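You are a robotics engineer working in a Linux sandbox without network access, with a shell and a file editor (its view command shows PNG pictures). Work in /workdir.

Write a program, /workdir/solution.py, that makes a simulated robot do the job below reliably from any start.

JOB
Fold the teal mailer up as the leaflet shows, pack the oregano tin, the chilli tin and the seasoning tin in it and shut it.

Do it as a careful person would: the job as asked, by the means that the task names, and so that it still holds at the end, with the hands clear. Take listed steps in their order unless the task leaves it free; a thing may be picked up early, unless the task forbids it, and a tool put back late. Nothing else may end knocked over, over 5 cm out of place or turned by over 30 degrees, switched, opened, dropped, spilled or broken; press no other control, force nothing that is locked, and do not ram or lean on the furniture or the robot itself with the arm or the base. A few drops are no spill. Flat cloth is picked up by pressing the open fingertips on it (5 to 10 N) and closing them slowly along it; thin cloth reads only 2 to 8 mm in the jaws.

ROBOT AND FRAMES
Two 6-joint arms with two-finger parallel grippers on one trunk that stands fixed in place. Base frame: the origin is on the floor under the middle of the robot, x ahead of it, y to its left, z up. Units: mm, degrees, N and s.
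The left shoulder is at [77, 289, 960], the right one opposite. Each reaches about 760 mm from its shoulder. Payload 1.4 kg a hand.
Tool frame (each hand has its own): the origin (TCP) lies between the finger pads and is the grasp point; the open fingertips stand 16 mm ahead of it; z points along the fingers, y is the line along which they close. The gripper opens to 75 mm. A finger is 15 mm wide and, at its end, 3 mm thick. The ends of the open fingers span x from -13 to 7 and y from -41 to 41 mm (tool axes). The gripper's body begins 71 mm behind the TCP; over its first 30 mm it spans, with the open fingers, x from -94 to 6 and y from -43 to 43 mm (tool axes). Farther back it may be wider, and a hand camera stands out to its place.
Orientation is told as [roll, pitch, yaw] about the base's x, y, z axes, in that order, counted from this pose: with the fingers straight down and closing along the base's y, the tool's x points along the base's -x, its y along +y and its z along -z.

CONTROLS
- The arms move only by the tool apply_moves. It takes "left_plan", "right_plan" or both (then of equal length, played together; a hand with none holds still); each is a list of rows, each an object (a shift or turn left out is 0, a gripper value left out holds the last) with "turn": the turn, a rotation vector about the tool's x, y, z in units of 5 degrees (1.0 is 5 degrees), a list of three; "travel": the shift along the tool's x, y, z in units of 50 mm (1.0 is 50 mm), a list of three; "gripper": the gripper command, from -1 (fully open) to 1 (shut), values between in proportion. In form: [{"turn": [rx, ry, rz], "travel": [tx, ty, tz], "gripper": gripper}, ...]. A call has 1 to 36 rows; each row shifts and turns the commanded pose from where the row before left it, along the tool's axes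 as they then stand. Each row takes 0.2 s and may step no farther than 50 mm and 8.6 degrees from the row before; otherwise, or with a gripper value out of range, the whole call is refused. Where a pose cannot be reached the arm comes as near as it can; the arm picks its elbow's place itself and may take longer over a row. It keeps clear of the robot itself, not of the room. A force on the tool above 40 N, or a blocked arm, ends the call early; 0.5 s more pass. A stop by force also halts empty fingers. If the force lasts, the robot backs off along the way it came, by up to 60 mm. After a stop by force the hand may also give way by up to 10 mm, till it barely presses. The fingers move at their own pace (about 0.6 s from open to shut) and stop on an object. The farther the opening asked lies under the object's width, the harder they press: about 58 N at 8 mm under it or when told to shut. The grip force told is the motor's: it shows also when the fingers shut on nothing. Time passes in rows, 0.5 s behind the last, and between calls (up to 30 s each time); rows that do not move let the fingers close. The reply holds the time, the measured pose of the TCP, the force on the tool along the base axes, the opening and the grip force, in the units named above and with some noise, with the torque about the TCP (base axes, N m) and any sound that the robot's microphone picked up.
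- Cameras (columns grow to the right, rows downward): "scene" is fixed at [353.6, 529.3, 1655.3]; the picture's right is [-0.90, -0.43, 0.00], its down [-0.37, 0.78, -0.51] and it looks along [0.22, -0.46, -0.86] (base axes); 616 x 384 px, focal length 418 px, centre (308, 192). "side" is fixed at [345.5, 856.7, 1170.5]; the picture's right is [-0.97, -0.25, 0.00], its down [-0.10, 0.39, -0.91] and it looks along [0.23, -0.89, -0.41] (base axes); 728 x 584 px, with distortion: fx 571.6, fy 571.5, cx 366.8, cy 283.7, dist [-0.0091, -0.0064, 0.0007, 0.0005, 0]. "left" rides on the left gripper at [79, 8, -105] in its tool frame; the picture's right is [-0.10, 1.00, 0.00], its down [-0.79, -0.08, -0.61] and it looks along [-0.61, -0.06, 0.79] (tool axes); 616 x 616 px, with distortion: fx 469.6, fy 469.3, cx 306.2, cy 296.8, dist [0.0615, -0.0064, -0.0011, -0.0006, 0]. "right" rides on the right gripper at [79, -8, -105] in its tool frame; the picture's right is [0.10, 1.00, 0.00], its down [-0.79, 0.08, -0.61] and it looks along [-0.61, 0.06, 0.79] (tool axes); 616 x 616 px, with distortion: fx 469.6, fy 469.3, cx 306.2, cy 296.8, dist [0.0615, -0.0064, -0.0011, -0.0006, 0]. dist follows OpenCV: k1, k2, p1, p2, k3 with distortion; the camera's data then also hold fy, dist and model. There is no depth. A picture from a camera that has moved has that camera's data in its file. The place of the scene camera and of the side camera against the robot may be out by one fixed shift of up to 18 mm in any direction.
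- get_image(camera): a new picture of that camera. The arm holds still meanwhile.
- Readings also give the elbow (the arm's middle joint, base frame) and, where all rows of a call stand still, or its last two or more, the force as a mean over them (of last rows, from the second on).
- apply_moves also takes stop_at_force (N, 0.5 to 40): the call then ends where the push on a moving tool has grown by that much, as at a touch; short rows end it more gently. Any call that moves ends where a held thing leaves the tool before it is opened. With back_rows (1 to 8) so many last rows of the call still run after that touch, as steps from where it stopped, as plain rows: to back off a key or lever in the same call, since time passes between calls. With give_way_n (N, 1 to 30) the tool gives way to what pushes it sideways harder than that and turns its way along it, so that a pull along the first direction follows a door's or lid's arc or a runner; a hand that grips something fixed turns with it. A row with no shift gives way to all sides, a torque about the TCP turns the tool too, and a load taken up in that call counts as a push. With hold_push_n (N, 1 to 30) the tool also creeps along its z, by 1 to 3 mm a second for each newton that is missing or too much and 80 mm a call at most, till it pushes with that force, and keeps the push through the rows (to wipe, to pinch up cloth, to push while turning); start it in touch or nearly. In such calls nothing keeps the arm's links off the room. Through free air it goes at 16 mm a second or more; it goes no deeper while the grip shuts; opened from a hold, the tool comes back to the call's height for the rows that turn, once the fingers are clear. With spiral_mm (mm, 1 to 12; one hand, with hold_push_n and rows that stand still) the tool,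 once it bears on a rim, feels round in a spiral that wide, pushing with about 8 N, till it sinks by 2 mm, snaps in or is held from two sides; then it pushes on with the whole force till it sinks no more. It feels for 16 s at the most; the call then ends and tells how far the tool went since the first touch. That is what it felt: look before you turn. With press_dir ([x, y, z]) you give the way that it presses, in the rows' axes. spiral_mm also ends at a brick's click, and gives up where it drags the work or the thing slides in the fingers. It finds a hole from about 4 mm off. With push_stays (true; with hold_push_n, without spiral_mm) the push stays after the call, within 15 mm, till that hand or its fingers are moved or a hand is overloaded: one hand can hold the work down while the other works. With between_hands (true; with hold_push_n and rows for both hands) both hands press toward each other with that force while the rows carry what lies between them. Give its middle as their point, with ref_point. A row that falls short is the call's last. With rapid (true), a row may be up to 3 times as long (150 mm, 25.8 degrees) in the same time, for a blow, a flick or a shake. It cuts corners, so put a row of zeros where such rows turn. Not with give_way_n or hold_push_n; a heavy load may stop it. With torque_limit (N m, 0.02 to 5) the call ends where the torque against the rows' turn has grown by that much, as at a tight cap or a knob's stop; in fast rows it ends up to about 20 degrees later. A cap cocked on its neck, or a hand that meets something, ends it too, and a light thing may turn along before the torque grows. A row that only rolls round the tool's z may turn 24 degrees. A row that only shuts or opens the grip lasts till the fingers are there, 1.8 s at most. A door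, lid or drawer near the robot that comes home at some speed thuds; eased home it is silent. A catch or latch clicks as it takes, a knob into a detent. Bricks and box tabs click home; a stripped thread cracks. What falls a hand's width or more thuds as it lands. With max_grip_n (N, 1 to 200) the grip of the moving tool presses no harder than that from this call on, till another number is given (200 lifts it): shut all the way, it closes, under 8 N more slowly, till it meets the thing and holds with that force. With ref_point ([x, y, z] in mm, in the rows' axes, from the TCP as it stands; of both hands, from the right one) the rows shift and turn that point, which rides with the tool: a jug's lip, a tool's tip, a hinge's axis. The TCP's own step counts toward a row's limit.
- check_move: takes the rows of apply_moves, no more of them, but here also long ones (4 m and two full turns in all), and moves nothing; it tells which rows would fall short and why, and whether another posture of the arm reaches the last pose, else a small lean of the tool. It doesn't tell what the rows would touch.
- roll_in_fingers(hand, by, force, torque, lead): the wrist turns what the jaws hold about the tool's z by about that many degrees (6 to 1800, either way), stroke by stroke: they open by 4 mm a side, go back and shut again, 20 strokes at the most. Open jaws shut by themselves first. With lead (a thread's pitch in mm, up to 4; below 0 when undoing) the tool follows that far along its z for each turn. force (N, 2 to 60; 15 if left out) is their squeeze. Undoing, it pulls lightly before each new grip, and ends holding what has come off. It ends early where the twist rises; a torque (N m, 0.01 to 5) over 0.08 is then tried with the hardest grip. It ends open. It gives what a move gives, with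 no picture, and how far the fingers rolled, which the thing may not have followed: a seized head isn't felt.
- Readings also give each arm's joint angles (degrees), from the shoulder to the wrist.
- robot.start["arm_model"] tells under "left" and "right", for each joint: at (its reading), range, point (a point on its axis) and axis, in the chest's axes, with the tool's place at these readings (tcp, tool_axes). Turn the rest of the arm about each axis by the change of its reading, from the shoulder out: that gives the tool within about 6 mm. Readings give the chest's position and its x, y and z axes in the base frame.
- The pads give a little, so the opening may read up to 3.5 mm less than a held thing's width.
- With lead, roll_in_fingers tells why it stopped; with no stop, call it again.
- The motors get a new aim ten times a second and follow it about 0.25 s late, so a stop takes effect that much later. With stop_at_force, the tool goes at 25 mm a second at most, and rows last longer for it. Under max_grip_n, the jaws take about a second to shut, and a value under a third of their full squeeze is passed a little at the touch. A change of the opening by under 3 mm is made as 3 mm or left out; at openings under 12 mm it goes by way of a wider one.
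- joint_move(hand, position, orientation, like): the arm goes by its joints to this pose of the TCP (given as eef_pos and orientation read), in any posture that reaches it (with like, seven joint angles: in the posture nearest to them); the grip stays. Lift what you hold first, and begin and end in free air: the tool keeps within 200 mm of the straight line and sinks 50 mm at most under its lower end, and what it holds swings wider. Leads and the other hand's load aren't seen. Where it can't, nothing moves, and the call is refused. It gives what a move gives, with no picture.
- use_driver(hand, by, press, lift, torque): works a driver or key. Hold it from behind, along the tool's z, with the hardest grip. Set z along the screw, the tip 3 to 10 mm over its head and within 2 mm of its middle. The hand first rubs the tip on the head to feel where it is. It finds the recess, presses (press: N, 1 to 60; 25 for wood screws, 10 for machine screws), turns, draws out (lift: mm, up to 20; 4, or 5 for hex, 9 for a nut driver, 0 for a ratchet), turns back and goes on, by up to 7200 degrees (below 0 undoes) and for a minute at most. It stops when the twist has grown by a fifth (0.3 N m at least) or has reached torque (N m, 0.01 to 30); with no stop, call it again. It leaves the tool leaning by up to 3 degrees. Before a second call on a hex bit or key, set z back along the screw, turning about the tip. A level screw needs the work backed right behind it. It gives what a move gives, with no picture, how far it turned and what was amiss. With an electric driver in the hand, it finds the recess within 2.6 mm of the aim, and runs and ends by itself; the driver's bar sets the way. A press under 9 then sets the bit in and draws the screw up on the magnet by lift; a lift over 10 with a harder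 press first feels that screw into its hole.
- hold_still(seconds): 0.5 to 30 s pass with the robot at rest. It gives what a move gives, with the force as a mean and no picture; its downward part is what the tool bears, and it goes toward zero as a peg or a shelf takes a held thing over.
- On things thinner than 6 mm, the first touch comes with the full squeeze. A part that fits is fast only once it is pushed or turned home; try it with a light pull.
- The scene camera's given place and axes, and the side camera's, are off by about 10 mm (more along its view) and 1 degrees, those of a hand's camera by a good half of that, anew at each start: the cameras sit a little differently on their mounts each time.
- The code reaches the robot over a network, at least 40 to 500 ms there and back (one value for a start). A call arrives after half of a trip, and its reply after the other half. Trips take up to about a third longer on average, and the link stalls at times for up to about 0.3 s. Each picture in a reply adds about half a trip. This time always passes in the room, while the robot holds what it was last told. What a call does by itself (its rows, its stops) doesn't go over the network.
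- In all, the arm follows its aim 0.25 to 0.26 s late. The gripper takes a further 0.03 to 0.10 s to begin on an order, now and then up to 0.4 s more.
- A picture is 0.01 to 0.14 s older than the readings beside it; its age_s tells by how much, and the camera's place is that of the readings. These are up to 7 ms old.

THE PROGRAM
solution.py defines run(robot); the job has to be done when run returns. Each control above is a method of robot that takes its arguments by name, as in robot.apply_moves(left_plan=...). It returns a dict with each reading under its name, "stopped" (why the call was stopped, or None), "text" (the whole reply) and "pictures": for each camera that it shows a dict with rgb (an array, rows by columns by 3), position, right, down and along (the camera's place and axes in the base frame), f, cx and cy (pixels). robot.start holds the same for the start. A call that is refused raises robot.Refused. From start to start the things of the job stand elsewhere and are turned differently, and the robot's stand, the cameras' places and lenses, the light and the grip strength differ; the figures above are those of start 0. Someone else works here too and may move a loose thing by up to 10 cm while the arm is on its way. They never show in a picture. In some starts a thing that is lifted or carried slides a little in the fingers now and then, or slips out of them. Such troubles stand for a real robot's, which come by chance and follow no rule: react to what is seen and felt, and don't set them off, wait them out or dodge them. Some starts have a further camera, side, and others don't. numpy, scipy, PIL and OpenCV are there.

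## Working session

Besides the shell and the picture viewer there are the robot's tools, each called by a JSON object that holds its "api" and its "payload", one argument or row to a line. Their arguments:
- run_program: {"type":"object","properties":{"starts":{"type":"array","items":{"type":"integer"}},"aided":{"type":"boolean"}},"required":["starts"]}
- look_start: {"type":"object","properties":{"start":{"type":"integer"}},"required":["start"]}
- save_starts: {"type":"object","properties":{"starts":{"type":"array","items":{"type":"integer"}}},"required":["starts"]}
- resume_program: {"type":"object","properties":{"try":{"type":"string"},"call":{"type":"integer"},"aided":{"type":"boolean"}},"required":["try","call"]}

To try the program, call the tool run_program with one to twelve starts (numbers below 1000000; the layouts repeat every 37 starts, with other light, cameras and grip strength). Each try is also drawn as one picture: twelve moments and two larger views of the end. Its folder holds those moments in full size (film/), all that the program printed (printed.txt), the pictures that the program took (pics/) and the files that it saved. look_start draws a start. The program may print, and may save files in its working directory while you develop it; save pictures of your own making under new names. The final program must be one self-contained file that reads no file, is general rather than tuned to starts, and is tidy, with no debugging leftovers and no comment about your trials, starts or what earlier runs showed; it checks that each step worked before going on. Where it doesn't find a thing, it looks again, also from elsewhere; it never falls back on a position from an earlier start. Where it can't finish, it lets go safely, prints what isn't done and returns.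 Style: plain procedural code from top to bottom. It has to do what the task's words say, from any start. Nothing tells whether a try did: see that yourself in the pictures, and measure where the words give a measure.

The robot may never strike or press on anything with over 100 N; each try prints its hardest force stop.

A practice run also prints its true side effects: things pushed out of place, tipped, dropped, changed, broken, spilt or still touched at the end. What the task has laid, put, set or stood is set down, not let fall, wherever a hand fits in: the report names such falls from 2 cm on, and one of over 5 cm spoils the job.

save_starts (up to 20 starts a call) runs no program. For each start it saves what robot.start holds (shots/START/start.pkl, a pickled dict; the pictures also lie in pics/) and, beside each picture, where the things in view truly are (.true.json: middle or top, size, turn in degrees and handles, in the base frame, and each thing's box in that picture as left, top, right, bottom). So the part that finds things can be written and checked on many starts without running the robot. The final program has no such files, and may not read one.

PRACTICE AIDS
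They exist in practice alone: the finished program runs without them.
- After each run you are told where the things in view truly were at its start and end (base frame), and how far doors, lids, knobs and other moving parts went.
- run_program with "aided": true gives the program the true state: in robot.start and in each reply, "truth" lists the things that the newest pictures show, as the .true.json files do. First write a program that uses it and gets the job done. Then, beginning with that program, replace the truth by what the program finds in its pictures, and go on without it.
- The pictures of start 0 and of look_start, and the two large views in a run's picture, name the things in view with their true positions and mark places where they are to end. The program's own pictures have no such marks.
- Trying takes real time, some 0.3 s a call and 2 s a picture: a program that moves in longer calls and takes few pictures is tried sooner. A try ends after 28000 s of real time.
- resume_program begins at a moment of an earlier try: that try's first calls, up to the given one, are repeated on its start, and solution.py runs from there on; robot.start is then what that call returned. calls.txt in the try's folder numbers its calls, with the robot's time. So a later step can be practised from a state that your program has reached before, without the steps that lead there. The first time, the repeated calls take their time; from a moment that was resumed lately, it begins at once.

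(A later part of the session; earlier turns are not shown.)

```bash
cd /workdir; cat src/g_tins.py; L=1 W=220 tools/l.sh 084_start207 pack wingR | head -30
```

```text
# ---------------------------------------------------------------- the tins

BERTHS = dict(zip(TINS, (A(-46, 16), A(46, 16), A(0, -14))))
PAD = A(-2, 0, 7)
SLANT = 31


def spot_tin(view, name, near, reach):
    """Notes where a view shows a tin; tells whether it does."""
    spot, score = match_tin(view, name, A(*near), reach)
    LOG('#%d tin' % DBG['n'], name, spot, '%.2f' % score, 'true', DBG['T'].get(name, {}).get('centre'))
    if score > .24:
        S['tins'][name] = spot
    return score > .24


def search_tin(name):
    """Looks for a tin where it was last seen, in the box and then all over the right half of the table."""
    for sight in (A(.1, 0, -1), A(.6, .2, -1)):
        for spot in [S['tins'].get(name, A(430, -220)), A(600, -180), A(450, -40), S['place'][:2], A(360, -280), A(560, -330)]:
            survey('right', A(*spot, TABLE), sight, 380., None)
            if spot_tin(snap('right'), name, spot, 240):
                return
    raise GiveUp('the %s is not to be found' % name)


def in_box(name):
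    return np.linalg.norm(S['tins'][name] - S['place'][:2]) < 78


def tin_grasp(name):
    """The best way to take a tin by its sides: the point for the pads, the tool's axes, its slant and the room that it has."""
    spot = S['tins'][name]
    point = A(*spot, TABLE + 13 + 4 * (room_at(spot) < 5))
    around, slant = (a.reshape(-1, 1) for a in np.meshgrid(np.arange(0, 360, 6), (10, 17, 24, SLANT, 35, 39, 42)))
    camera = X * cos(around) + Y * sin(around)
    R = tool_axes(-Z * cos(slant) - camera * sin(slant), camera)
    p = point - R @ PAD
    score = np.minimum(np.minimum(inverse('right', p, R)[1], margin('right', p + 45 * (Z - R[..., 2]), R)), 12)
    score = np.minimum(score, clearance('right', p + 30 * Z, R, 62) + 5)
    for other in set(S['tins']) - {name}:
        for side in (-33, 33):
            score = np.minimum(score, np.linalg.norm(spot + side * R[:, :2, 1] - S['tins'][other], axis=1) - 20)
    liking = camera @ (-8 * mailer_frame()[1][:, 1] if in_box(name) else .5 * unit(shoulder('right') - point))
    best = np.argmax(score - .12 * abs(slant[:, 0] - SLANT) + liking)
    LOG('grasp', name, point, around[best], slant[best], '%.1f' % score[best])
    return point, R[best], slant[best, 0], score[best]


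def settle(hand, p, R):
    """Goes to a pose, and makes up for what the joints' friction leaves over; gives the pose that was aimed at."""
    aim = p
    for _ in range(3):
        move({hand: [(aim, R, None, 2)]}, step=15.)
        miss = p - true_pose(hand, *reading(hand))[0]
        if np.linalg.norm(miss) < 2:
            break
        aim = aim + np.clip(.8 * miss, -6, 6)
    return aim


def draw_tin(name):
    """Draws a tin toward the right shoulder with the fingertips on its top, the hand stretched out on its side."""
    top = A(*S['tins'][name], TABLE + 22)
    out = unit((top - shoulder('right')) * (1, 1, 0))
    R = max((tool_axes(lean(out, 54), side * np.cross(Z, out)) for side in (1, -1)), key=lambda R: clearance('right', top + 10 * Z - R @ TIP, R))
    pose = lambda drawn, height, press: bearing('right', top - drawn * out + height * Z - R @ TIP, R, -press * (Z + .5 * out * (drawn > 0)))
    fly('right', *pose(0, 45, 0), SHUT)
    move({'right': [(*pose(*stage), SHUT, 5) for stage in ((0, 4, 0), (0, 0, 5), (32, 0, 5), (32, 6, 0), (32, 60, 0))]})
    search_tin(name)


def take_tin(name):
    """Takes a tin once two looks on the way agree on its place; gives the hand's slant, or None if it holds nothing."""
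    if holds_tin():
        return SLANT
    point, R, slant, room = tin_grasp(name)
    if room < 2 and np.linalg.norm(point - shoulder('right')) > 650 and not in_box(name):
        return draw_tin(name)
    for back in (45, 20):
        (fly if back > 20 else lambda hand, *pose: move({hand: [pose]}))('right', point - R @ PAD + back * (Z - R[:, 2]), R, opening(64))
        if not spot_tin(snap('right'), name, point[:2], 20 if in_box(name) else 150) and not in_box(name):
            search_tin(name)
            return None
        if np.linalg.norm(S['tins'][name] - point[:2]) > 12:
            return None
        point[:2] = S['tins'][name]
    aim = settle('right', point - R @ PAD + 20 * Z, R)
    S['taken'] = aim - 20 * Z, R
    move({'right': [(*S['taken'], None, 3)]})
    move({'right': [(*S['taken'], SHUT, 7)]}, max_grip_n=30)
    move({'right': [(aim + 25 * Z, R, None if holds_tin() else opening(64), 4)]})
    return slant if holds_tin() else None


def holds_tin():
    return 38 < S['reply']['right_width'] < 51 and S['reply']['right_grasp_force'] > 5


def packing_step(name, height, slant=SLANT):
    """The held tin over its berth, with the hand leaning away from the lid."""
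    return step_to((*BERTHS[name], height), tool_axes(lean(Y, slant), -Y), at=PAD)


def look_in(name):
    """Looks down into the box at a tin's berth; gives the view."""
    return inspect('right', A(*BERTHS[name], 20), A(-.15, .3, -.95), {'lid': 5.}, slack=(8., 3.), above=False)


def box_in_place():
    """Whether the right hand, from where it is, sees the box where it stood."""
    view = snap('right')
    fit = fit_mailer([view], S['place'], S['angles'], {'lid': 4.})
    SEEN([view], fit)
    return fit['good'] > .5 * fit['seen'] and apart(fit['place'], S['place']) < 14


def put_tin(name, slant):
    """Sets the held tin down on the floor of the box; it is let go only when it has got there."""
    for attempt in range(4):
        own = np.clip(slant, SLANT - 4, SLANT + 3)
        tilt, w = abs(slant - own), packing_step(name, 105, own)
        hover('right', w['point'], w['axes'], None, PAD)
        if not holds_tin():
            return
        if not attempt and not box_in_place():
            look_in(name)
            continue
        p, R = in_room((*BERTHS[name], 7 + 23.5 * sin(tilt) + 9 * cos(tilt)), w['axes'], PAD)
        aim = settle('right', p + 24 * Z, R) - 24 * Z
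        above = lambda: true_pose('right', *reading('right'))[0][2] - p[2]
        if above() < 34:
            move({'right': [(*bearing('right', aim, R, -2 * Z), None, 5)]})
        LOG('   above %.1f' % above())
        if above() < 9:
            move({'right': [(aim, R, opening(57), 5)]})
        sweep({'right': [w]})
        if not holds_tin():
            return
        look_in(name)
    raise GiveUp('the %s does not go into the box' % name)


def packed(name, slack):
    """Whether a tin lies near enough to its berth."""
    return np.linalg.norm(S['tins'][name] - placed(S['place'], BERTHS[name][None])[0]) < slack


def pack():
    """Packs the three tins, one after the other."""
    plan = [packing_step(name, height) for name in TINS for height in (16, 105)]
    leave_for('right', plan, {'left': gripping_path('left', 'side')})
    park('left')
    look_lid('right', {})
    for name in TINS:
        if name not in S['tins']:
            search_tin(name)
        for attempt in range(9):
            if packed(name, 8 + attempt):
                break
            if reach('right', S['place'][None], plan)[0] < -4:
                raise GiveUp('the box is out of reach')
            slant = take_tin(name)
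            if slant is not None:
                put_tin(name, slant)
                if not spot_tin(look_in(name), name, S['place'][:2], 150):
                    search_tin(name)
        else:
            raise GiveUp('the %s cannot be packed' % name)
    move({'right': [(*true_pose('right', *S['aim']['right']), None)]}, max_grip_n=200)
===== pack
make_way right 0 [455. 30. -88.] 14.0 way 14.0 [0. 0.] leave_for
 fly left size 0 lack 0 ends [-0.2 -8.1] ['park', 'make_way', 'leave_for']
#399 t1124 L[-434.6 -133.5 185. ] F[ 2. -1. 0.] w0.0 g40 | 
#400 t1126 R[ 95.4 -18.9 43.8] F[ 0. -0. -0.] w8.6 g56 | 
#401 t1132 R[113.1 -33.4 43.3] F[-2. 2. -0.] w8.6 g56 | 
#402 t1135 R[ 88.8 -18.7 41.9] F[ 0. -1. 5.] w8.6 g56 | 
#403 t1140 L[-124.9 -21.9 185. ] F[-1. -5. -1.] w0.0 g41 | 
#405 t1145 L[-109.6 3.4 203.9] F[-0. 8. 3.] w0.0 g40 | 
#406 look 144/205 m163 [-1.1 0.6 0.2] back=90(0.6) lid=-4(0.8) | 
#407 t1148 R[ 93.3 -18.6 42.6] F[ 1. -2. 2.] w8.6 g56 | 
#408 t1150 R[ 95.4 -26.4 88.3] F[ 1. 0. -2.] w33.7 g0 | 
 fly left size 0 lack 0 ends [63.8 -8.1] ['park', 'pack', 'run']
#409 t1156 L[-448.9 -122.6 185.2] F[ 1. -0. 0.] w0.0 g41 | 
#410 t1160 R[ 87.6 -39.7 225.2] F[ 1. -9. -3.] w0.0 g43 | 
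#412 t1165 R[ 74.6 7.6 287.4] F[ 1. -1. -4.] w0.0 g43 | 
#413 look 235/301 m315 [ 1.7 0.3 -0.2] back=90(0.7) lid=-3(1.0) | 
grasp oregano tin [ 734. -208. 757.] [186] [42] -16.1
#414 t1171 R[254.2 263.3 65.2] F[-1. -1. 2.] w0.0 g42 | 
#415 t1177 R[257.4 232. 74.3] F[ 0. 1. -2.] w0.0 g42 | 
#416 t1181 R[284.1 172.3 211.4] F[ -3. -14. -2.] w0.0 g43 | 
#417 tin oregano tin [ 731. -209.] 0.76 true None
grasp oregano tin [ 731. -209. 757.] [186] [42] -12.2
#418 t1185 R[260.4 261.1 65.3] F[-1. -7. 3.] w0.0 g43 | 
#419 t1191 R[260.7 228.5 73. ] F[-1. 3. -2.] w0.0 g43 | 
#420 t1195 R[287. 167.7 209.7] F[ -3. -12. -3.] w0.0 g43 | 
#421 tin oregano tin [ 728. -209.] 0.76 true None
grasp oregano tin [ 728. -209. 757.] [186] [42] -8.5
#422 t1200 R[259.6 257.8 65.8] F[ 0. -10. 3.] w0.0 g43 | 
#423 t1206 R[261.3 226. 73.1] F[-0. 5. -2.] w0.0 g44 | 
```

```bash
cd /workdir; cat src/a_base.py src/c_motion.py
```

```text
"""Folds a roll-end mailer from its flat blank, packs three tins into it and shuts it.

Lengths are in mm and angles in degrees.  The mailer's frame has its origin on the table under the middle of the
floor, X to the right side wall and Y to the lid.
"""
import re

import cv2
import numpy as np
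from scipy.ndimage import map_coordinates
from scipy.optimize import least_squares
from scipy.spatial import cKDTree
from scipy.spatial.transform import Rotation

HANDS = ('left', 'right')
SIDE = {'left': 1, 'right': -1}
OTHER = {'left': 'right', 'right': 'left'}
OPEN, SHUT = -1., 1.
S = {}


class GiveUp(Exception):
    """A step did not work and cannot be repeated."""


# ---------------------------------------------------------------- geometry

def A(*values):
    return np.array(values, float)


X, Y, Z = np.eye(3)


def unit(v):
    return np.array(v, float) / np.linalg.norm(v, axis=-1, keepdims=True)


def sin(angle):
    return np.sin(np.radians(angle))


def cos(angle):
    return np.cos(np.radians(angle))


def atan(y, x):
    return np.degrees(np.arctan2(y, x))


def wrap(angle):
    return (angle + 180) % 360 - 180


def turn(vector):
    """The rotation matrix of a rotation vector."""
    return cv2.Rodrigues(np.radians(np.array(vector, float)))[0]


def turn_of(R):
    """The rotation vector of a rotation matrix."""
    axis = A(R[2, 1] - R[1, 2], R[0, 2] - R[2, 0], R[1, 0] - R[0, 1]) / 2
    size = np.linalg.norm(axis)
    return axis / max(size, 1e-12) * atan(size, (np.trace(R) - 1) / 2)


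def Rx(angle):
    return turn([angle, 0, 0])


def Ry(angle):
    return turn([0, angle, 0])


def Rz(angle):
    return turn([0, 0, angle])


def tool_axes(fingers, camera):
    """The tool's axes with the fingers pointing one way and the camera as far as can be toward another."""
    z = unit(fingers)
    x = unit(camera - z * (camera * z).sum(-1, keepdims=True))
    return np.stack([x, np.cross(z, x), z], -1)


def lean(toward, angle):
    """Straight down, tipped by an angle toward a level direction."""
    return -Z * cos(angle) + unit(toward) * sin(angle)


# ---------------------------------------------------------------- the arms

JOINT_RANGE = np.array([[-148, 173], [-88, 118], [2, 175], [-88, 88], [2, 178], [-118, 118]], float)
FLANGE = np.array([[0., 0, 1], [0, 1, 0], [-1, 0, 0]])
WRIST_TO_TCP = A(44, 0, 166.3)
TIP = A(.5, 0, 16)
STIFFNESS = A(80, 80, 80, 12, 15, 15)
MASSES = A(1.4, 1., .45, .4, .7)
# What may be off in an arm: its joints' zeros, gains and sag, its foot's shift and tilt, its camera's shift and tilt.
ERROR_MEAN = np.r_[np.zeros(12), 0, .04, .08, .5, .5, .1, np.zeros(12)]
ERROR_SIZE = np.r_[.4, .6, .6, 3, 2, 2, [.012] * 6, .01, .05, .1, .4, .6, .2, 25, 25, 15, .6, .8, 4, 9, 7, 9, .7, .7, .7]


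def shoulder(hand):
    return A(60, 300 * SIDE[hand], 960)


def forward(hand, q):
    """The TCP's pose at these joint angles, and a point and the axis of each joint."""
    s = SIDE[hand]
    R = Rz(-s * q[0])
    points = [shoulder(hand), shoulder(hand) + 20 * R[:, 0]]
    for angle, link in ((q[1], (0, 0, 264)), (q[2] - 90, (245, 0, 60)), (q[3], (74, 0, 0))):
        R = R @ Ry(angle)
        points.append(points[-1] + R @ link)
    T = R @ Rz(s * (q[4] - 90)) @ Rx(-s * q[5]) @ FLANGE
    axes = [-s * Z, R[:, 1], R[:, 1], R[:, 1], s * R[:, 2], -s * T[:, 2]]
    return points[-1] + T @ WRIST_TO_TCP, T, np.array(points + points[-1:]), np.array(axes)


def inverse(hand, p, R):
    """The joint angles of TCP poses, and how far they stay from the arm's limits."""
    s = SIDE[hand]
    w, U = p - R @ WRIST_TO_TCP - shoulder(hand), R @ FLANGE.T
    pan = atan(w[..., 1], w[..., 0])
    ahead = cos(pan) * U[..., 0, 0] + sin(pan) * U[..., 1, 0]
    across = cos(pan)[..., None] * U[..., 1, :] - sin(pan)[..., None] * U[..., 0, :]
    acos = lambda c: np.degrees(np.arccos(np.clip(c, -1, 1)))
    yaw, pitch, roll = 90 - acos(across[..., 0]), atan(-U[..., 2, 0], ahead), atan(-across[..., 2], across[..., 1])
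    out, up = np.hypot(w[..., 0], w[..., 1]) - 20 - 74 * cos(pitch), w[..., 2] + 74 * sin(pitch)
    upper, fore, span = 264., np.hypot(245, 60), np.hypot(out, up)
    lift = atan(out, up) - acos((upper ** 2 + span ** 2 - fore ** 2) / (2 * upper * span))
    elbow = acos((span ** 2 - upper ** 2 - fore ** 2) / (2 * upper * fore)) + atan(60, 245)
    q = np.stack([-s * pan, lift, elbow, pitch - lift - elbow + 90, 90 + s * yaw, -s * roll], -1)
    low, high = JOINT_RANGE.T + S['error'][hand][:6]
    return q, np.minimum(np.minimum(q - low, high - q).min(-1), (upper + fore - span) / 2)


def posture(hand, p, R):
    """The joint angles of a TCP pose and the torques that gravity puts on the joints there."""
    q = inverse(hand, p, R)[0]
    _, T, points, axes = forward(hand, q)
    centres = np.array([(points[1] + points[2]) / 2, (points[2] + points[3]) / 2, points[3], points[4], points[4] + T @ (5, 0, 60)])
    moments = [MASSES[k:] @ (centres[k:] - point) for k, point in zip((0, 0, 1, 2, 4, 4), points)]
    return q, np.cross(axes, moments)[:, 2] * 9.81e-3


def erring_pose(hand, q, torques, error):
    """Where an arm with these errors truly holds its TCP."""
    p, R = forward(hand, q + error[:6] + error[6:12] * (q - (30, 30, 100, 30, 90, 0)) - error[12:18] * torques)[:2]
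    tilt = turn(error[21:24])
    return shoulder(hand) + error[18:21] + tilt @ (p - shoulder(hand)), tilt @ R


def true_pose(hand, p, R):
    """Where the TCP truly is when it reads p and R."""
    q, torques = posture(hand, p, R)
    p0, R0 = forward(hand, q)[:2]
    p1, R1 = erring_pose(hand, q, torques, S['error'][hand])
    return p + p1 - p0, R1 @ R0.T @ R


def reading_for(hand, p, R):
    """What the TCP has to read in order to be at p and R."""
    aim, axes = p, R
    for _ in range(3):
        got, got_axes = true_pose(hand, aim, axes)
        aim, axes = aim + p - got, R @ got_axes.T @ axes
    return aim, axes


def reading(hand, reply=None):
    reply = reply or S['reply']
    roll, pitch, yaw = reply[hand + '_orientation']
    return A(*reply[hand + '_eef_pos']), Rz(yaw) @ Ry(pitch) @ Rx(roll) @ np.diag([-1., 1, -1])


# ---------------------------------------------------------------- moving

# Points of a hand, in the tool's frame: camera, gripper body and wrist.
HAND_POINTS = np.array([[104, -20, -105], [104, 20, -105], [79, 0, -85], [79, 0, -125], [-94, -45, -62], [-94, 45, -62],
                        [6, -58, -71], [6, 58, -71], [-80, 0, -170], [-8, 0, -170], [-44, 40, -170], [-44, -40, -170]], float)
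# A finger's rim as x, thickness and z; and balls round the gripper's body, its motor and its camera as x, y, z and radius.
FINGER = [(0, 0, 14), (-4, 1, 0), (4, 4, -14), (-24, 4, -14), (4, 8, -38), (-43, 8, -38), (-68, 11, -54)]
HAND_BALLS = [(x, y, -77, 15) for x in (-81, -44, -7) for y in (-32, 0, 32)] + [(-44, 0, z, 33) for z in (-115, -155, -195)] \
    + [(20, 0, -130, 9), (50, 0, -125, 9), (89, 0, -118, 26)]


def mailer_frame(place=None):
    x, y, yaw = S['place'] if place is None else place
    return A(x, y, TABLE), Rz(yaw)


def in_room(point, axes, at=TIP, place=None):
    """The TCP pose that puts the tool's point 'at' on a point of the mailer's frame."""
    origin, F = mailer_frame(place)
    return origin + F @ (np.array(point, float) - axes @ at), F @ axes


def tip_now(hand, at=TIP, force=(0, 0, 0)):
    """Where a point of the tool is now while it pushes with a force, and the tool's axes, in the mailer's frame."""
    origin, F = mailer_frame()
    p, R = bearing(hand, *true_pose(hand, *reading(hand)), -F @ force, at, False)
    return F.T @ (p + R @ at - origin), F.T @ R


def margin(hand, p, R):
    """How much room a TCP pose leaves to the arm's limits, the robot's body and the table; below 0 it is not to be had."""
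    points = p[..., None, :] + HAND_POINTS @ np.swapaxes(R, -1, -2)
    tilt = turn(S['error'][hand][21:24])
    own = lambda point: shoulder(hand) + (point - shoulder(hand) - S['error'][hand][18:21]) @ tilt
    body = ((own(points) - (174, 0, 800))[..., ::2] * (.5, -.5)).max(-1)
    return np.minimum(inverse(hand, own(p), tilt.T @ R)[1], np.minimum(body, (points[..., 2] - TABLE - 5) * 2).min(-1))


def call(control, **arguments):
    """Uses one of the robot's controls, and notes what was heard meanwhile."""
    reply = getattr(S['robot'], control)(**arguments)
    S['heard'] += reply['text']
    if control != 'get_image':
        S['reply'] = reply
    return reply


def rows_along(start, aims):
    """The rows that take a hand from a pose through others, each with its grip."""
    return [{'travel': (R0.T @ (p - p0) / 50).tolist(), 'turn': (turn_of(R0.T @ R) / 5).tolist(), **({} if grip is None else {'gripper': float(grip)})}
            for (p0, R0, *_), (p, R, grip) in zip([start] + aims, aims)]


def steps_between(start, end, step, swing):
    return max(np.linalg.norm(end[0] - start[0]) / step, np.linalg.norm(turn_of(start[1].T @ end[1])) / swing)


def move(plans, step=25., swing=6., **options):
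    """Plays lists of (position, axes, grip[, rows]) in the room's frame, one list a hand, all in step; tells whether it got through.

    It goes on after a row that falls only a little short.
    """
    for hand, plan in plans.items():
        clear_the_way(hand, plan, 3)
    aims = {h: [S['aim'][h]] for h in plans}
    for k in range(max(map(len, plans.values()))):
        goals = {h: plan[min(k, len(plan) - 1)] for h, plan in plans.items()}
        ends = {h: reading_for(h, *goal[:2]) for h, goal in goals.items()}
        count = int(np.ceil(max(max(steps_between(aims[h][-1], ends[h], step, swing), *goals[h][3:], 1) for h in plans) - 1e-6))
        for h in plans:
            (p, R), (end, axes) = aims[h][-1][:2], ends[h]
            aims[h] += [(p + share * (end - p), R @ turn(share * turn_of(R.T @ axes)), goals[h][2]) for share in np.linspace(0, 1, count + 1)[1:]]
    aims = {h: own[1:] for h, own in aims.items()}
    while any(aims.values()):
        left = max(map(len, aims.values()))
        size = int(np.ceil(left / np.ceil(left / 36)))
        reply = call('apply_moves', **{h + '_plan': rows_along(S['aim'][h], aims[h][:size]) for h in plans}, **options)
        short = {h: int(row) for h, row in re.findall(r'(left|right) hand out of reach.*?row (\d+)', reply['text']) if h in plans}
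        size = min(short.values(), default=size)
        S['aim'].update({h: aims[h][size - 1][:2] for h in plans})
        S['aim'].update({h: reading(h) for h in (HANDS if reply['stopped'] else short)})
        if reply['stopped'] or any(steps_between(S['aim'][h], aims[h][size - 1], 45 - step, 8.5 - swing) > 1 for h in short):
            return False
        aims = {h: own[size:] for h, own in aims.items()}
    return True


def bearing(hand, p, R, force, at=TIP, motors=True, torque=(0, 0, 0)):
    """The pose to aim at so that the soft arm, held up at p and R, pushes with a force at a point of the tool."""
    q = inverse(hand, p, R)[0]
    p0, R0, points, axes = forward(hand, q)
    give = S['error'][hand][12:18].clip(0) + motors * np.degrees(1 / STIFFNESS)
    p1, R1 = forward(hand, q + (np.cross(axes, p0 + R0 @ at - points) @ force + axes @ torque) / 1000 * give)[:2]
    return p + p1 - p0, R1 @ R0.T @ R


def step_to(point, axes, grip=None, rows=1, force=(0, 0, 0), at=TIP, torque=(0, 0, 0)):
    """A waypoint in the mailer's frame: where the tool's point 'at' goes, and the force it is to push with there."""
    return {'point': np.array(point, float), 'axes': axes, 'grip': grip, 'rows': rows, 'force': np.array(force, float), 'at': at, 'torque': torque}


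def sweep(plans, **options):
    """Moves the hands through their waypoints, in step."""
    F = mailer_frame()[1]
    return move({h: [(*bearing(h, *in_room(w['point'], w['axes'], w['at']), F @ w['force'], w['at'], True, F @ w['torque']), w['grip'], w['rows'])
                     for w in plan] for h, plan in plans.items()}, **options)


def hover(hand, point, axes, grip=SHUT, at=TIP):
    """Brings a hand to where its work begins, in the mailer's frame."""
    fly(hand, *in_room(point, axes, at), grip)
    if np.linalg.norm(tip_now(hand, at)[0] - point) > 30:
        raise GiveUp('the %s hand does not get to the mailer' % hand)


def arm_balls(hand, p, R, width):
    """Centres and radii of balls that cover a hand, its forearm and the motor that stands out from its wrist, for TCP poses."""
    local = np.array([(x, s * (width / 2 + thick), z, 3) for s in (-1, 1) for x, thick, z in FINGER] + HAND_BALLS)
    q = inverse(hand, p, R)[0][..., None]
    ahead, pitch = X * cos(q[..., 0, :]) - Y * sin(q[..., 0, :]) * SIDE[hand], q[..., 1:4, :].sum(-2) - 90
    elbow = shoulder(hand) + ahead * (20 + 264 * sin(q[..., 1, :])) + Z * 264 * cos(q[..., 1, :])
    wrist = p - R @ WRIST_TO_TCP
    motor = np.linspace(wrist, wrist + 64 * (ahead * sin(pitch) + Z * cos(pitch)), 3, axis=-2)[..., 1:, :]
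    forearm = np.linspace(wrist - 74 * (ahead * cos(pitch) - Z * sin(pitch)), elbow, 5, axis=-2)
    return np.concatenate([p[..., None, :] + local[:, :3] @ np.swapaxes(R, -1, -2), forearm, motor], -2), np.r_[local[:, 3], [42] * 5, 33, 33]


def arm_gap(hand, p, R, width):
    """How far an arm stays, at TCP poses, from where the robot would stop it for the other arm."""
    other, (balls, radii) = OTHER[hand], arm_balls(hand, p, R, width)
    return np.min([(np.linalg.norm(balls - centre, axis=-1) - radii).min(-1) - radius - 25
                   for centre, radius in zip(*arm_balls(other, *true_pose(other, *reading(other)), S['reply'][other + '_width']))], 0)


def clearance(hand, p, R, width=None):
    """How far an arm stays, at TCP poses, from the mailer, from other things, from the other arm and from its own limits."""
    width, (origin, F) = S['reply'][hand + '_width'] if width is None else width, mailer_frame()
    balls, radii = arm_balls(hand, p, R, width)
    card = cKDTree(np.concatenate([FACES[name] @ turned.T + shift for name, (turned, shift) in panel_poses(S['angles']).items()]))
    things = np.minimum(np.maximum(room_at(balls), balls[..., 2] - TABLE - 25), room_at(balls, np.inf))
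    gaps = (np.minimum(card.query((balls - origin) @ F)[0], things) - radii).min(-1)
    return np.minimum(np.minimum(gaps, arm_gap(hand, p, R, width)), 2.5 * margin(hand, p, R))


def flight(hand, p, R, attempt):
    """Poses on a clear way to a pose: off the start, across with the wrist's joints turning evenly, and onto the goal.

    Both corners of the way are shifted and tilted at random, ever closer round the best so far, until it is clear.
    """
    p0, R0 = true_pose(hand, *S['aim'][hand])
    q0, q1 = inverse(hand, p0, R0)[0], inverse(hand, p, R)[0]
    across = np.r_[[0] * 6, np.linspace(0, 1, int(max(np.linalg.norm(p - p0) / 25, abs(q1 - q0).max() / 6)) + 3), [1] * 6][:, None]
    aside = np.minimum(np.minimum(np.arange(len(across)), np.arange(len(across))[::-1]) / 6, 1)[:, None]
    even = np.array([forward(hand, q)[1] for q in q0 + across * (q1 - q0)])
    random, corners, best = np.random.default_rng(0), np.zeros((1, 2, 6)), 0
    for tries, size, rise in ((1, 0, 0), (150, 45, 45), (300, 100, 50), *((150, size, 0) for size in (60, 45, 30, 20, 12)))[attempt:]:
        shifts = random.normal(size=(tries, 2, 6)) * size * (1, 1, 1, .12, .12, .12) + (0, 0, rise, 0, 0, 0)
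        corners = corners[best] + shifts * (np.arange(tries) + rise > 0)[:, None, None]
        detours = aside * np.c_[1 - across, across] @ corners
        ways = p0 + across * (p - p0) + detours[..., :3]
        turns = Rotation.from_rotvec(detours[..., 3:].reshape(-1, 3), degrees=True).as_matrix().reshape(tries, -1, 3, 3) @ even
        clear = clearance(hand, ways, turns)
        gone = np.cumsum(np.linalg.norm(np.diff(ways, axis=1, prepend=ways[:, :1]), axis=-1), 1)
        wanted = np.minimum(np.minimum(clear[:, :1] + .15 * gone, clear[:, -1:] + .15 * (gone[:, -1:] - gone)) - 2, 18)
        lack = (wanted - clear).max(1).clip(0)
        best = np.argmin(lack + .01 * gone[:, -1])
        if lack[best] < 3:
            break
    LOG('   fly', hand, 'size', size, 'lack %.0f' % lack[best], 'ends', clear[best, [0, -1]], [f.function for f in __import__('inspect').stack()[2:5]]) if size or clear[best, -1] < 5 else 0
    return list(zip(ways[best], turns[best]))[6:-6] + [(p, R)] * (size > 0)


def clear_the_way(hand, poses, gap):
    """Parks the other hand if it has only been looking and is within a gap of these poses."""
    S['idle'].discard(hand)
    if OTHER[hand] in S['idle'] and arm_gap(hand, *(np.array([pose[k] for pose in poses]) for k in (0, 1)), 40).min() < gap:
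        park(OTHER[hand])


def fly(hand, p, R, grip=None):
    """Goes to a pose through free air, and once more by a wider way if the hand did not get there."""
    for attempt in range(3):
        clear_the_way(hand, [(p, R)], np.inf if attempt else 25)
        move({hand: [(*pose, grip) for pose in flight(hand, p, R, attempt)]}, step=40., swing=8.3)
        S['aim'][hand], aim = reading(hand), S['aim'][hand]
        there, axes = true_pose(hand, *reading(hand))
        if np.linalg.norm(there - p) < 12 and np.linalg.norm(turn_of(axes.T @ R)) < 4:
            S['aim'][hand] = aim
            return True
    return False


def park(hand, grip=None):
    """Takes a hand out of the way, to its own side."""
    return fly(hand, A(300, 40 + 440 * SIDE[hand], TABLE + 200), tool_axes(lean(X, 15), -X), grip)


# ---------------------------------------------------------------- looking

# How far the mailer's place and turn may be off after it was pushed about.
ASTRAY = 15., 6.


def snap(camera):
    """A new view: the picture, where its camera truly is, and how far that may be off."""
    pic = colours(dict(call('get_image', camera=camera)['pictures'][camera]))
    if camera not in HANDS:
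        return (pic, *camera_pose(pic), (15., 1.5))
    eye, axes = camera_pose(pic)
    pic['mount'] = S['mount'][camera]
    R = axes @ pic['mount'][1].T
    pic['reading'] = eye - R @ pic['mount'][0], R
    return hand_view(camera, pic)


def hand_view(hand, pic):
    return (pic, *mounted(pic, true_pose(hand, *pic['reading']), S['error'][hand]), (1., .25))


def mounted(pic, pose, error):
    """The pose of a hand's camera when the TCP has this pose."""
    p, R = pose
    return p + R @ (pic['mount'][0] + error[24:27]), R @ turn(error[27:30]) @ pic['mount'][1]


def fingertip_pixel(pics, error):
    """Where the end of the shut fingers stands out against the card, or None."""
    u, v = np.int32(pixels(pics[0], tip_in_camera(pics[0], error)))
    finger = np.mean([~pic['card'][v - 25:v + 30, u - 30:u + 31] for pic in pics], 0) > .7
    rows = np.flatnonzero(finger.sum(1) >= 4)
    if len(pics) < 5 or not len(rows) or not 3 < rows[0] < 45:
        return None
    return A(u - 30 + np.nonzero(finger[rows[0] + 1:rows[0] + 5])[1].mean(), v - 25 + rows[0] - .5)


def tip_in_camera(pic, error):
    eye, axes = mounted(pic, (np.zeros(3), np.eye(3)), error)
    return (A(4.8, 0, 15.5) - eye) @ axes


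def solve_arm(hand, shots):
    """The arm's errors that best explain where its camera was found in pictures of the blank, and what is left over."""
    pics = [pic for pic, _ in shots]
    postures = [posture(hand, *pic['reading']) for pic in pics]
    weights = [np.linalg.inv(np.linalg.cholesky(fit['cov'][3:, 3:] + np.diag([.5] * 3 + [.1] * 3) ** 2)) for _, fit in shots]
    tip = fingertip_pixel(pics, S['error'][hand])

    def residuals(error):
        parts = []
        for (pic, fit), (q, torques), weight in zip(shots, postures, weights):
            eye, axes = mounted(pic, erring_pose(hand, q, torques, error), error)
            parts.append(weight @ np.r_[fit['cameras'][0][0] - eye, turn_of(fit['cameras'][0][1] @ axes.T)])
        if tip is not None:
            parts.append(pixels(pics[0], tip_in_camera(pics[0], error)) - tip)
        return np.r_[np.concatenate(parts), (error - ERROR_MEAN) / ERROR_SIZE]

    result = least_squares(residuals, S['error'][hand], x_scale=ERROR_SIZE, loss='soft_l1', f_scale=2., max_nfev=8)
    return result.x, np.sqrt((result.fun[:6 * len(shots)].reshape(-1, 6) ** 2).mean(1))


def camera_from_blank(view, spread):
    """Fits a camera's pose to the flat blank at its known place; None if the picture does not bear that out."""
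    pic, eye, axes, _ = view
    best = fit_mailer([(pic, eye, axes, spread)], S['place'], {}, slack=(.01, .01), reaches=(30, 20, 12, 7, 4, 3))
    if best['good'] < .75 * best['seen']:
        _, x, y, yaw = match_blank([view], S['place'][:2], 70, S['place'][2] + np.arange(-10, 11, 2), 4.)
        back = Rz(S['place'][2] - yaw)
        moved = (pic, mailer_frame()[0] + back @ (eye - A(x, y, TABLE)), back @ axes, spread)
        best = max(best, fit_mailer([moved], S['place'], {}, slack=(.01, .01), reaches=(20, 12, 7, 4, 3, 3)), key=lambda f: f['score'])
    return best if best['good'] > max(60, .7 * best['seen']) else None


def viewpoints(hand, count=5000):
    """Random poses over the flat blank that the arm can take, and from which its camera sees much of the rim."""
    random, (origin, F) = np.random.default_rng(0), mailer_frame()
    p = origin + random.uniform((-170, -170, 65), (170, 170, 170), (count, 3))
    toward, slant, around = random.uniform((-180, 0, -110), (180, 45, 110), (count, 3)).T[..., None]
    around = around + atan(*(shoulder(hand) - origin)[1::-1])
    R = tool_axes(lean(X * cos(toward) + Y * sin(toward), slant), X * cos(around) + Y * sin(around))
    eye, sight = p + R @ (79, 0, -105), R @ (-.45, 0, .89)
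    spot = (eye + sight * (TABLE - eye[:, 2:]) / np.minimum(sight[:, 2:], -.01) - origin) @ F
    points = p[:, None] + HAND_POINTS @ np.swapaxes(R, 1, 2)
    sees = (sight[:, 2] < -.6) & (abs(spot[:, 0]) < 150) & (abs(spot[:, 1] - 65) < 135)
    free = (points[..., 0].max(1) < origin[0] + 190) & (points[..., 2].min(1) > TABLE + 60) & (margin(hand, p, R) > 12)
    return list(zip(p[sees & free], R[sees & free]))


def calibration_poses(hand, count):
    """A tour of viewpoints that are as unlike each other as the arm allows."""
    pool = [(p, R, inverse(hand, p, R)[0] * (2, 2, 1.5, 1, 1.3, .7)) for p, R in viewpoints(hand)]
    if len(pool) < count:
        raise GiveUp('the %s hand cannot look at the blank' % hand)
    chosen = [max(pool, key=lambda c: c[0][2] - 150 * (c[1] @ (-.45, 0, .89))[2])]
    while len(chosen) < count:
        chosen.append(max(pool, key=lambda c: min(np.linalg.norm(c[2] - d[2]) for d in chosen)))
    tour = [chosen.pop(0)]
    while chosen:
        tour.append(chosen.pop(int(np.argmin([np.linalg.norm(c[2] - tour[-1][2]) for c in chosen]))))
    return [pose[:2] for pose in tour]


def calibrate(hand, count=12):
    """Learns how the arm and its camera are off by looking at the flat blank from many sides; tells whether the pictures agree."""
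    shots, S['error'][hand] = [], ERROR_MEAN.copy()
    for pose in calibration_poses(hand, count):
        fly(hand, *pose, SHUT)
        view = snap(hand)
        fit = camera_from_blank(view, (25., 5.) if len(shots) < 3 else (12., 4.))
        if fit:
            shots.append((view[0], fit))
            S['error'][hand], misfit = solve_arm(hand, shots)
    LOG('cal', hand, len(shots), shots and misfit.round(1), [f['good'] for _, f in shots], '\n', np.array2string(S['error'][hand], precision=2))
    if len(shots) < .7 * count or (misfit > 2.5).sum() > 2:
        return False
    S['error'][hand] = solve_arm(hand, [shot for shot, off in zip(shots, misfit) if off <= 2.5])[0]
    S['pictures'][hand] = [pic for pic, _ in shots]
    return True


def begin(robot):
    S.clear()
    S.update(robot=robot, reply=robot.start, heard='', idle=set(), angles={}, tins={}, pictures={}, slips={h: [] for h in HANDS},
             error={h: ERROR_MEAN.copy() for h in HANDS}, aim={h: reading(h, robot.start) for h in HANDS}, mount={})
    for hand in HANDS:
        if hand in robot.start.get('pictures', {}):
            (p, R), (eye, axes) = reading(hand), camera_pose(robot.start['pictures'][hand])
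            S['mount'][hand] = R.T @ (eye - p), R.T @ axes


def best_fit(views, place, guesses, free, slack):
    """The fit to edges and outline that comes out best, starting from each guess."""
    fits = []
    for guess in guesses:
        matched = match_outline(views, place, guess, free)
        for angles in (guess, matched) if strain(matched, guess, free) else [guess]:
            fit = fit_mailer(views, place, angles, free, slack)
            fit['mismatch'] = mismatch(views, fit['place'], fit['angles'])
            fit['score'] -= .1 * fit['mismatch'] + strain(fit['angles'], guess, free)
            fit['fine'] = fit['good'] > max(25, .55 * fit['seen']) and fit['mismatch'] < 700 * len(views)
            fits.append(fit)
    return max(fits, key=lambda f: f['score'])


def believe(views, free, guesses, slack):
    """Corrects the mailer's place and the free creases by these views; tells whether they showed those most in doubt."""
    guesses = [{**S['angles'], **guess} for guess in guesses]
    fit = best_fit(views, S['place'], guesses, free, slack)
    if not fit['fine']:
        fit = best_fit(views, S['place'], [fit['angles']], {**dict.fromkeys(list(PANELS)[1:], 3.), **free}, slack)
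    if slack == ASTRAY or not (fit['fine'] or 'holder' in S):
        fit = max(fit, *(best_fit(views, match_place(views, S['place'], guess), [guess], free, ASTRAY) for guess in guesses), key=lambda f: f['score'])
    SEEN(views, fit, guesses, free, slack)
    if not fit['fine']:
        return False
    if 'holder' in S:
        (holder, point, axes, force), (old, F), (new, G) = S['holder'], mailer_frame(), mailer_frame(fit['place'])
        S['holder'] = holder, G.T @ (old + F @ point - new), G.T @ F @ axes, force
    S['place'], S['angles'] = fit['place'], fit['angles']
    return all(fit['doubt'][name] < .75 * size for name, size in free.items() if size >= 8)


def look(hand, free={}, guesses=({},), slack=(4., 1.5)):
    """Looks at the mailer from where the hand is."""
    return believe([snap(hand)], free, guesses, slack)


def inspect(hand, target, sight, free={}, guesses=({},), slack=(4., 1.5), distance=350., above=True):
    """Looks at a point of the mailer along a direction, for creases also from above, and from elsewhere if that does not tell."""
    views, pairs = [], bool(free) and above
    asides = (-3 * Z - .5 * Y, .6 * Y, -Z + .5 * Y, -.5 * Y) if above else (.3 * Y, .25 * Z, -.25 * Y)
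    for attempt, aside in enumerate((0 * Z, *asides)):
        origin, F = mailer_frame()
        survey(hand, origin + F @ target, F @ (unit(sight) + aside), distance + 15 * attempt)
        views = views[-1:] * pairs + [snap(hand)]
        if len(views) > pairs and believe(views, free, guesses, slack):
            return views[-1]
    raise GiveUp('the mailer does not look as it should')


def survey(hand, target, sight, distance=340., grip=SHUT):
    """Brings a hand's camera to look at a point of the room, as nearly along a direction as the arms allow."""
    random = np.random.default_rng(0)
    sights = unit(unit(sight) + random.normal(0, .22, (3000, 3)))
    R = tool_axes(sights, random.normal(size=(3000, 3))) @ Ry(24)
    p = target - distance * random.uniform(.85, 1.15, (3000, 1)) * sights - R @ (79, 0, -105)
    turning = abs(inverse(hand, p, R)[0] - inverse(hand, *reading(hand))[0]).max(1)
    best = np.argmax(.5 * np.minimum(clearance(hand, p, R), 30) + 25 * sights @ unit(sight) - .015 * turning)
    fly(hand, p[best], R[best], grip)
    S['idle'].add(hand)


def opening(width):
    """The gripper's command for an opening."""
    return np.clip(1 - width / 37.5, OPEN, SHUT)


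def fingertip(axes, width, toward):
    """The end of the finger that lies farther toward a direction, in the tool's frame."""
    return TIP + A(0, (width / 2 + 1) * np.sign(axes[:, 1] @ toward), 0)


def hold(hand, w, force=18):
    """Presses the mailer on the table with the shut fingertips; if they press elsewhere, they stay so low that it cannot topple."""
    point, axes = w['point'], w['axes']
    if 'holder' in S:
        let_go(8)
    else:
        hover(hand, point + 60 * Z, axes)
    sweep({hand: [step_to(point + 8 * Z, axes), step_to(point, axes, rows=2), step_to(point, axes, rows=4, force=-force * Z)]})
    S['holder'] = hand, point, axes, force


def braced(hand, plan, **options):
    """Moves one hand through its waypoints while the hand that holds the mailer pushes back against it."""
    def against(w):
        _, point, axes, press = S['holder']
        force = -.7 * w['force'] * (1, 1, 0)
        return step_to(point, axes, force=force - press * Z, torque=np.cross(w['point'] - point, force) * (0, 0, 'rest' in S))

    return sweep({hand: plan, **({OTHER[hand]: [against(w) for w in plan]} if 'holder' in S else {})}, **options)


def given(point):
    """How far a point of the mailer has gone along with the fingers that grip it."""
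    if 'rest' not in S:
        return np.zeros(3)
    (p0, R0), (p1, R1), F = S['rest'], reading(S['holder'][0]), mailer_frame()[1]
    return 1.3 * (F.T @ (p1 - p0) + np.cross(F.T @ np.radians(turn_of(R1 @ R0.T)), point - S['holder'][1]))


def drag_to(place):
    """Slides the mailer a short way under the fingertips that press on it, without turning it."""
    hand, point, axes, _ = S['holder']
    way = unit(A(*(place - S['place'])[:2], 1e-6)) @ mailer_frame()[1]
    sweep({hand: [step_to(point, axes, rows=3, force=-6 * Z)]})
    S['place'] = A(*place[:2], S['place'][2])
    sweep({hand: [step_to(point, axes, rows=10, force=4 * way - 6 * Z), step_to(point, axes, rows=3, force=-6 * Z)]})


def let_go(height=90):
    """Lifts the hand that holds the mailer."""
    hand, point, axes, _ = S.pop('holder')
    sweep({hand: [step_to(point + 4 * Z, axes, rows=4), step_to(point + height * Z, axes)]})
```

```bash
cd /workdir; for f in runs/0[5-8]*/log.txt; do awk -v f=$f '/^grasp/{ if ($NF<2) print f, $0 }' $f; done | sed 's/  */ /g' | tail -50; grep -n -i "tin" runs/084_start207/log.txt | head -12; tail -20 runs/084_start207/printed.txt
```

```text
runs/064_start10/log.txt grasp oregano tin [327. 188.3 753. ] [234] [30] 1.7
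runs/064_start10/log.txt grasp oregano tin [335. 221.3 753. ] [252] [39] -4.3
runs/065_start22/log.txt grasp oregano tin [ 730. -207. 757.] [186] [42] -4.3
runs/065_start22/log.txt grasp oregano tin [ 731. -208. 757.] [186] [42] -5.4
runs/065_start22/log.txt grasp oregano tin [ 729. -208. 757.] [186] [42] -2.9
runs/065_start22/log.txt grasp oregano tin [ 722. -208. 757.] [186] [42] 1.0
runs/071_start43/log.txt grasp oregano tin [539.2 111.4 753. ] [198] [35] -5.8
runs/071_start43/log.txt grasp oregano tin [520.2 69.4 753. ] [180] [31] -0.2
runs/072_start133/log.txt grasp oregano tin [ 734. -208. 757.] [186] [42] -16.6
runs/084_start207/log.txt grasp oregano tin [ 734. -208. 757.] [186] [42] -16.1
runs/084_start207/log.txt grasp oregano tin [ 731. -209. 757.] [186] [42] -12.2
runs/084_start207/log.txt grasp oregano tin [ 728. -209. 757.] [186] [42] -8.5
runs/084_start207/log.txt grasp oregano tin [ 727. -209. 757.] [186] [42] -7.3
runs/084_start207/log.txt grasp oregano tin [ 726. -209. 757.] [186] [42] -6.1
runs/084_start207/log.txt grasp oregano tin [ 724. -210. 757.] [186] [42] -3.4
runs/084_start207/log.txt grasp oregano tin [ 723. -209. 757.] [186] [42] -2.4
51:oregano tin [ 734. -208.] 0.46 None
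52:chilli tin [ 669. -253.] 0.86 None
53:seasoning tin [ 605. -297.] 0.58 None
535:grasp oregano tin [ 734. -208.  757.] [186] [42] -16.1
539:#417 tin oregano tin [ 731. -209.] 0.76 true None
540:grasp oregano tin [ 731. -209.  757.] [186] [42] -12.2
544:#421 tin oregano tin [ 728. -209.] 0.76 true None
545:grasp oregano tin [ 728. -209.  757.] [186] [42] -8.5
549:#425 tin oregano tin [ 727. -209.] 0.76 true None
550:grasp oregano tin [ 727. -209.  757.] [186] [42] -7.3
554:#429 tin oregano tin [ 726. -209.] 0.76 true None
555:grasp oregano tin [ 726. -209.  757.] [186] [42] -6.1
The mailer is folded, packed and shut.
```

```bash
cd /workdir; ls runs/084_start207/pics | tr '\n' ' ' | sed 's/[0-9a-z_]*\.json//g' | cut -c1-3000; cat tools/mont.py
```

```text
 000_left.png  000_right.png  000_scene.png  000_side.png  001_scene.png  002_left.png  003_right.png  007_left.png  010_left.png  013_left.png  015_left.png  018_left.png  020_left.png  023_left.png  026_left.png  029_left.png  031_left.png  034_left.png  037_left.png  039_left.png  044_right.png  046_right.png  050_right.png  052_right.png  055_right.png  057_right.png  060_right.png  062_right.png  065_right.png  067_right.png  070_right.png  072_right.png  076_left.png  079_left.png  081_left.png  084_left.png  088_right.png  090_right.png  092_right.png  096_left.png  101_left.png  109_left.png  114_left.png  119_left.png  124_left.png  130_left.png  135_left.png  140_left.png  144_left.png  150_left.png  153_left.png  176_left.png  178_left.png  185_right.png  214_left.png  216_left.png  218_left.png  226_right.png  228_right.png  246_right.png  248_right.png  255_right.png  257_right.png  275_right.png  277_right.png  290_right.png  292_right.png  299_right.png  301_right.png  306_right.png  309_right.png  314_right.png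  316_right.png  372_left.png  374_left.png  376_left.png  378_left.png  385_left.png  387_left.png  404_left.png  407_left.png  419_left.png  421_left.png  457_left.png  459_left.png  464_right.png  466_right.png  470_right.png  475_right.png  479_right.png  483_right.png  487_right.png  491_right.png  496_right.png  498_right.png  500_right.png  507_right.png  515_right.png  517_right.png  519_right.png  521_right.png  530_right.png  538_right.png  540_right.png  542_right.png  550_right.png  558_right.png  563_left.png  565_left.png  567_left.png  570_right.png  572_right.png  579_right.png  581_right.png  584_right.png  604_right.png  606_right.png  613_left.png  615_left.png  622_left.png  624_left.png  645_left.png  647_left.png  654_left.png  656_left.png  662_left.png  664_left.png  670_left.png  672_left.png  686_right.png  713_right.png  715_right.png 
import sys,glob,cv2,numpy as np
d=glob.glob('/workdir/runs/%s'%sys.argv[1])[0]; ims=[]
for n in sys.argv[2:]:
    p=glob.glob('%s/pics/%03d_*.png'%(d,int(n)))[0]
    im=cv2.resize(cv2.imread(p),(500,500),interpolation=cv2.INTER_AREA); cv2.putText(im,p.split('/')[-1],(5,22),0,.8,(0,255,255),2); ims.append(im)
while len(ims)%3: ims.append(0*ims[0])
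cv2.imwrite('/workdir/view/mont.png',np.vstack([np.hstack(ims[i:i+3]) for i in range(0,len(ims),3)]))
```

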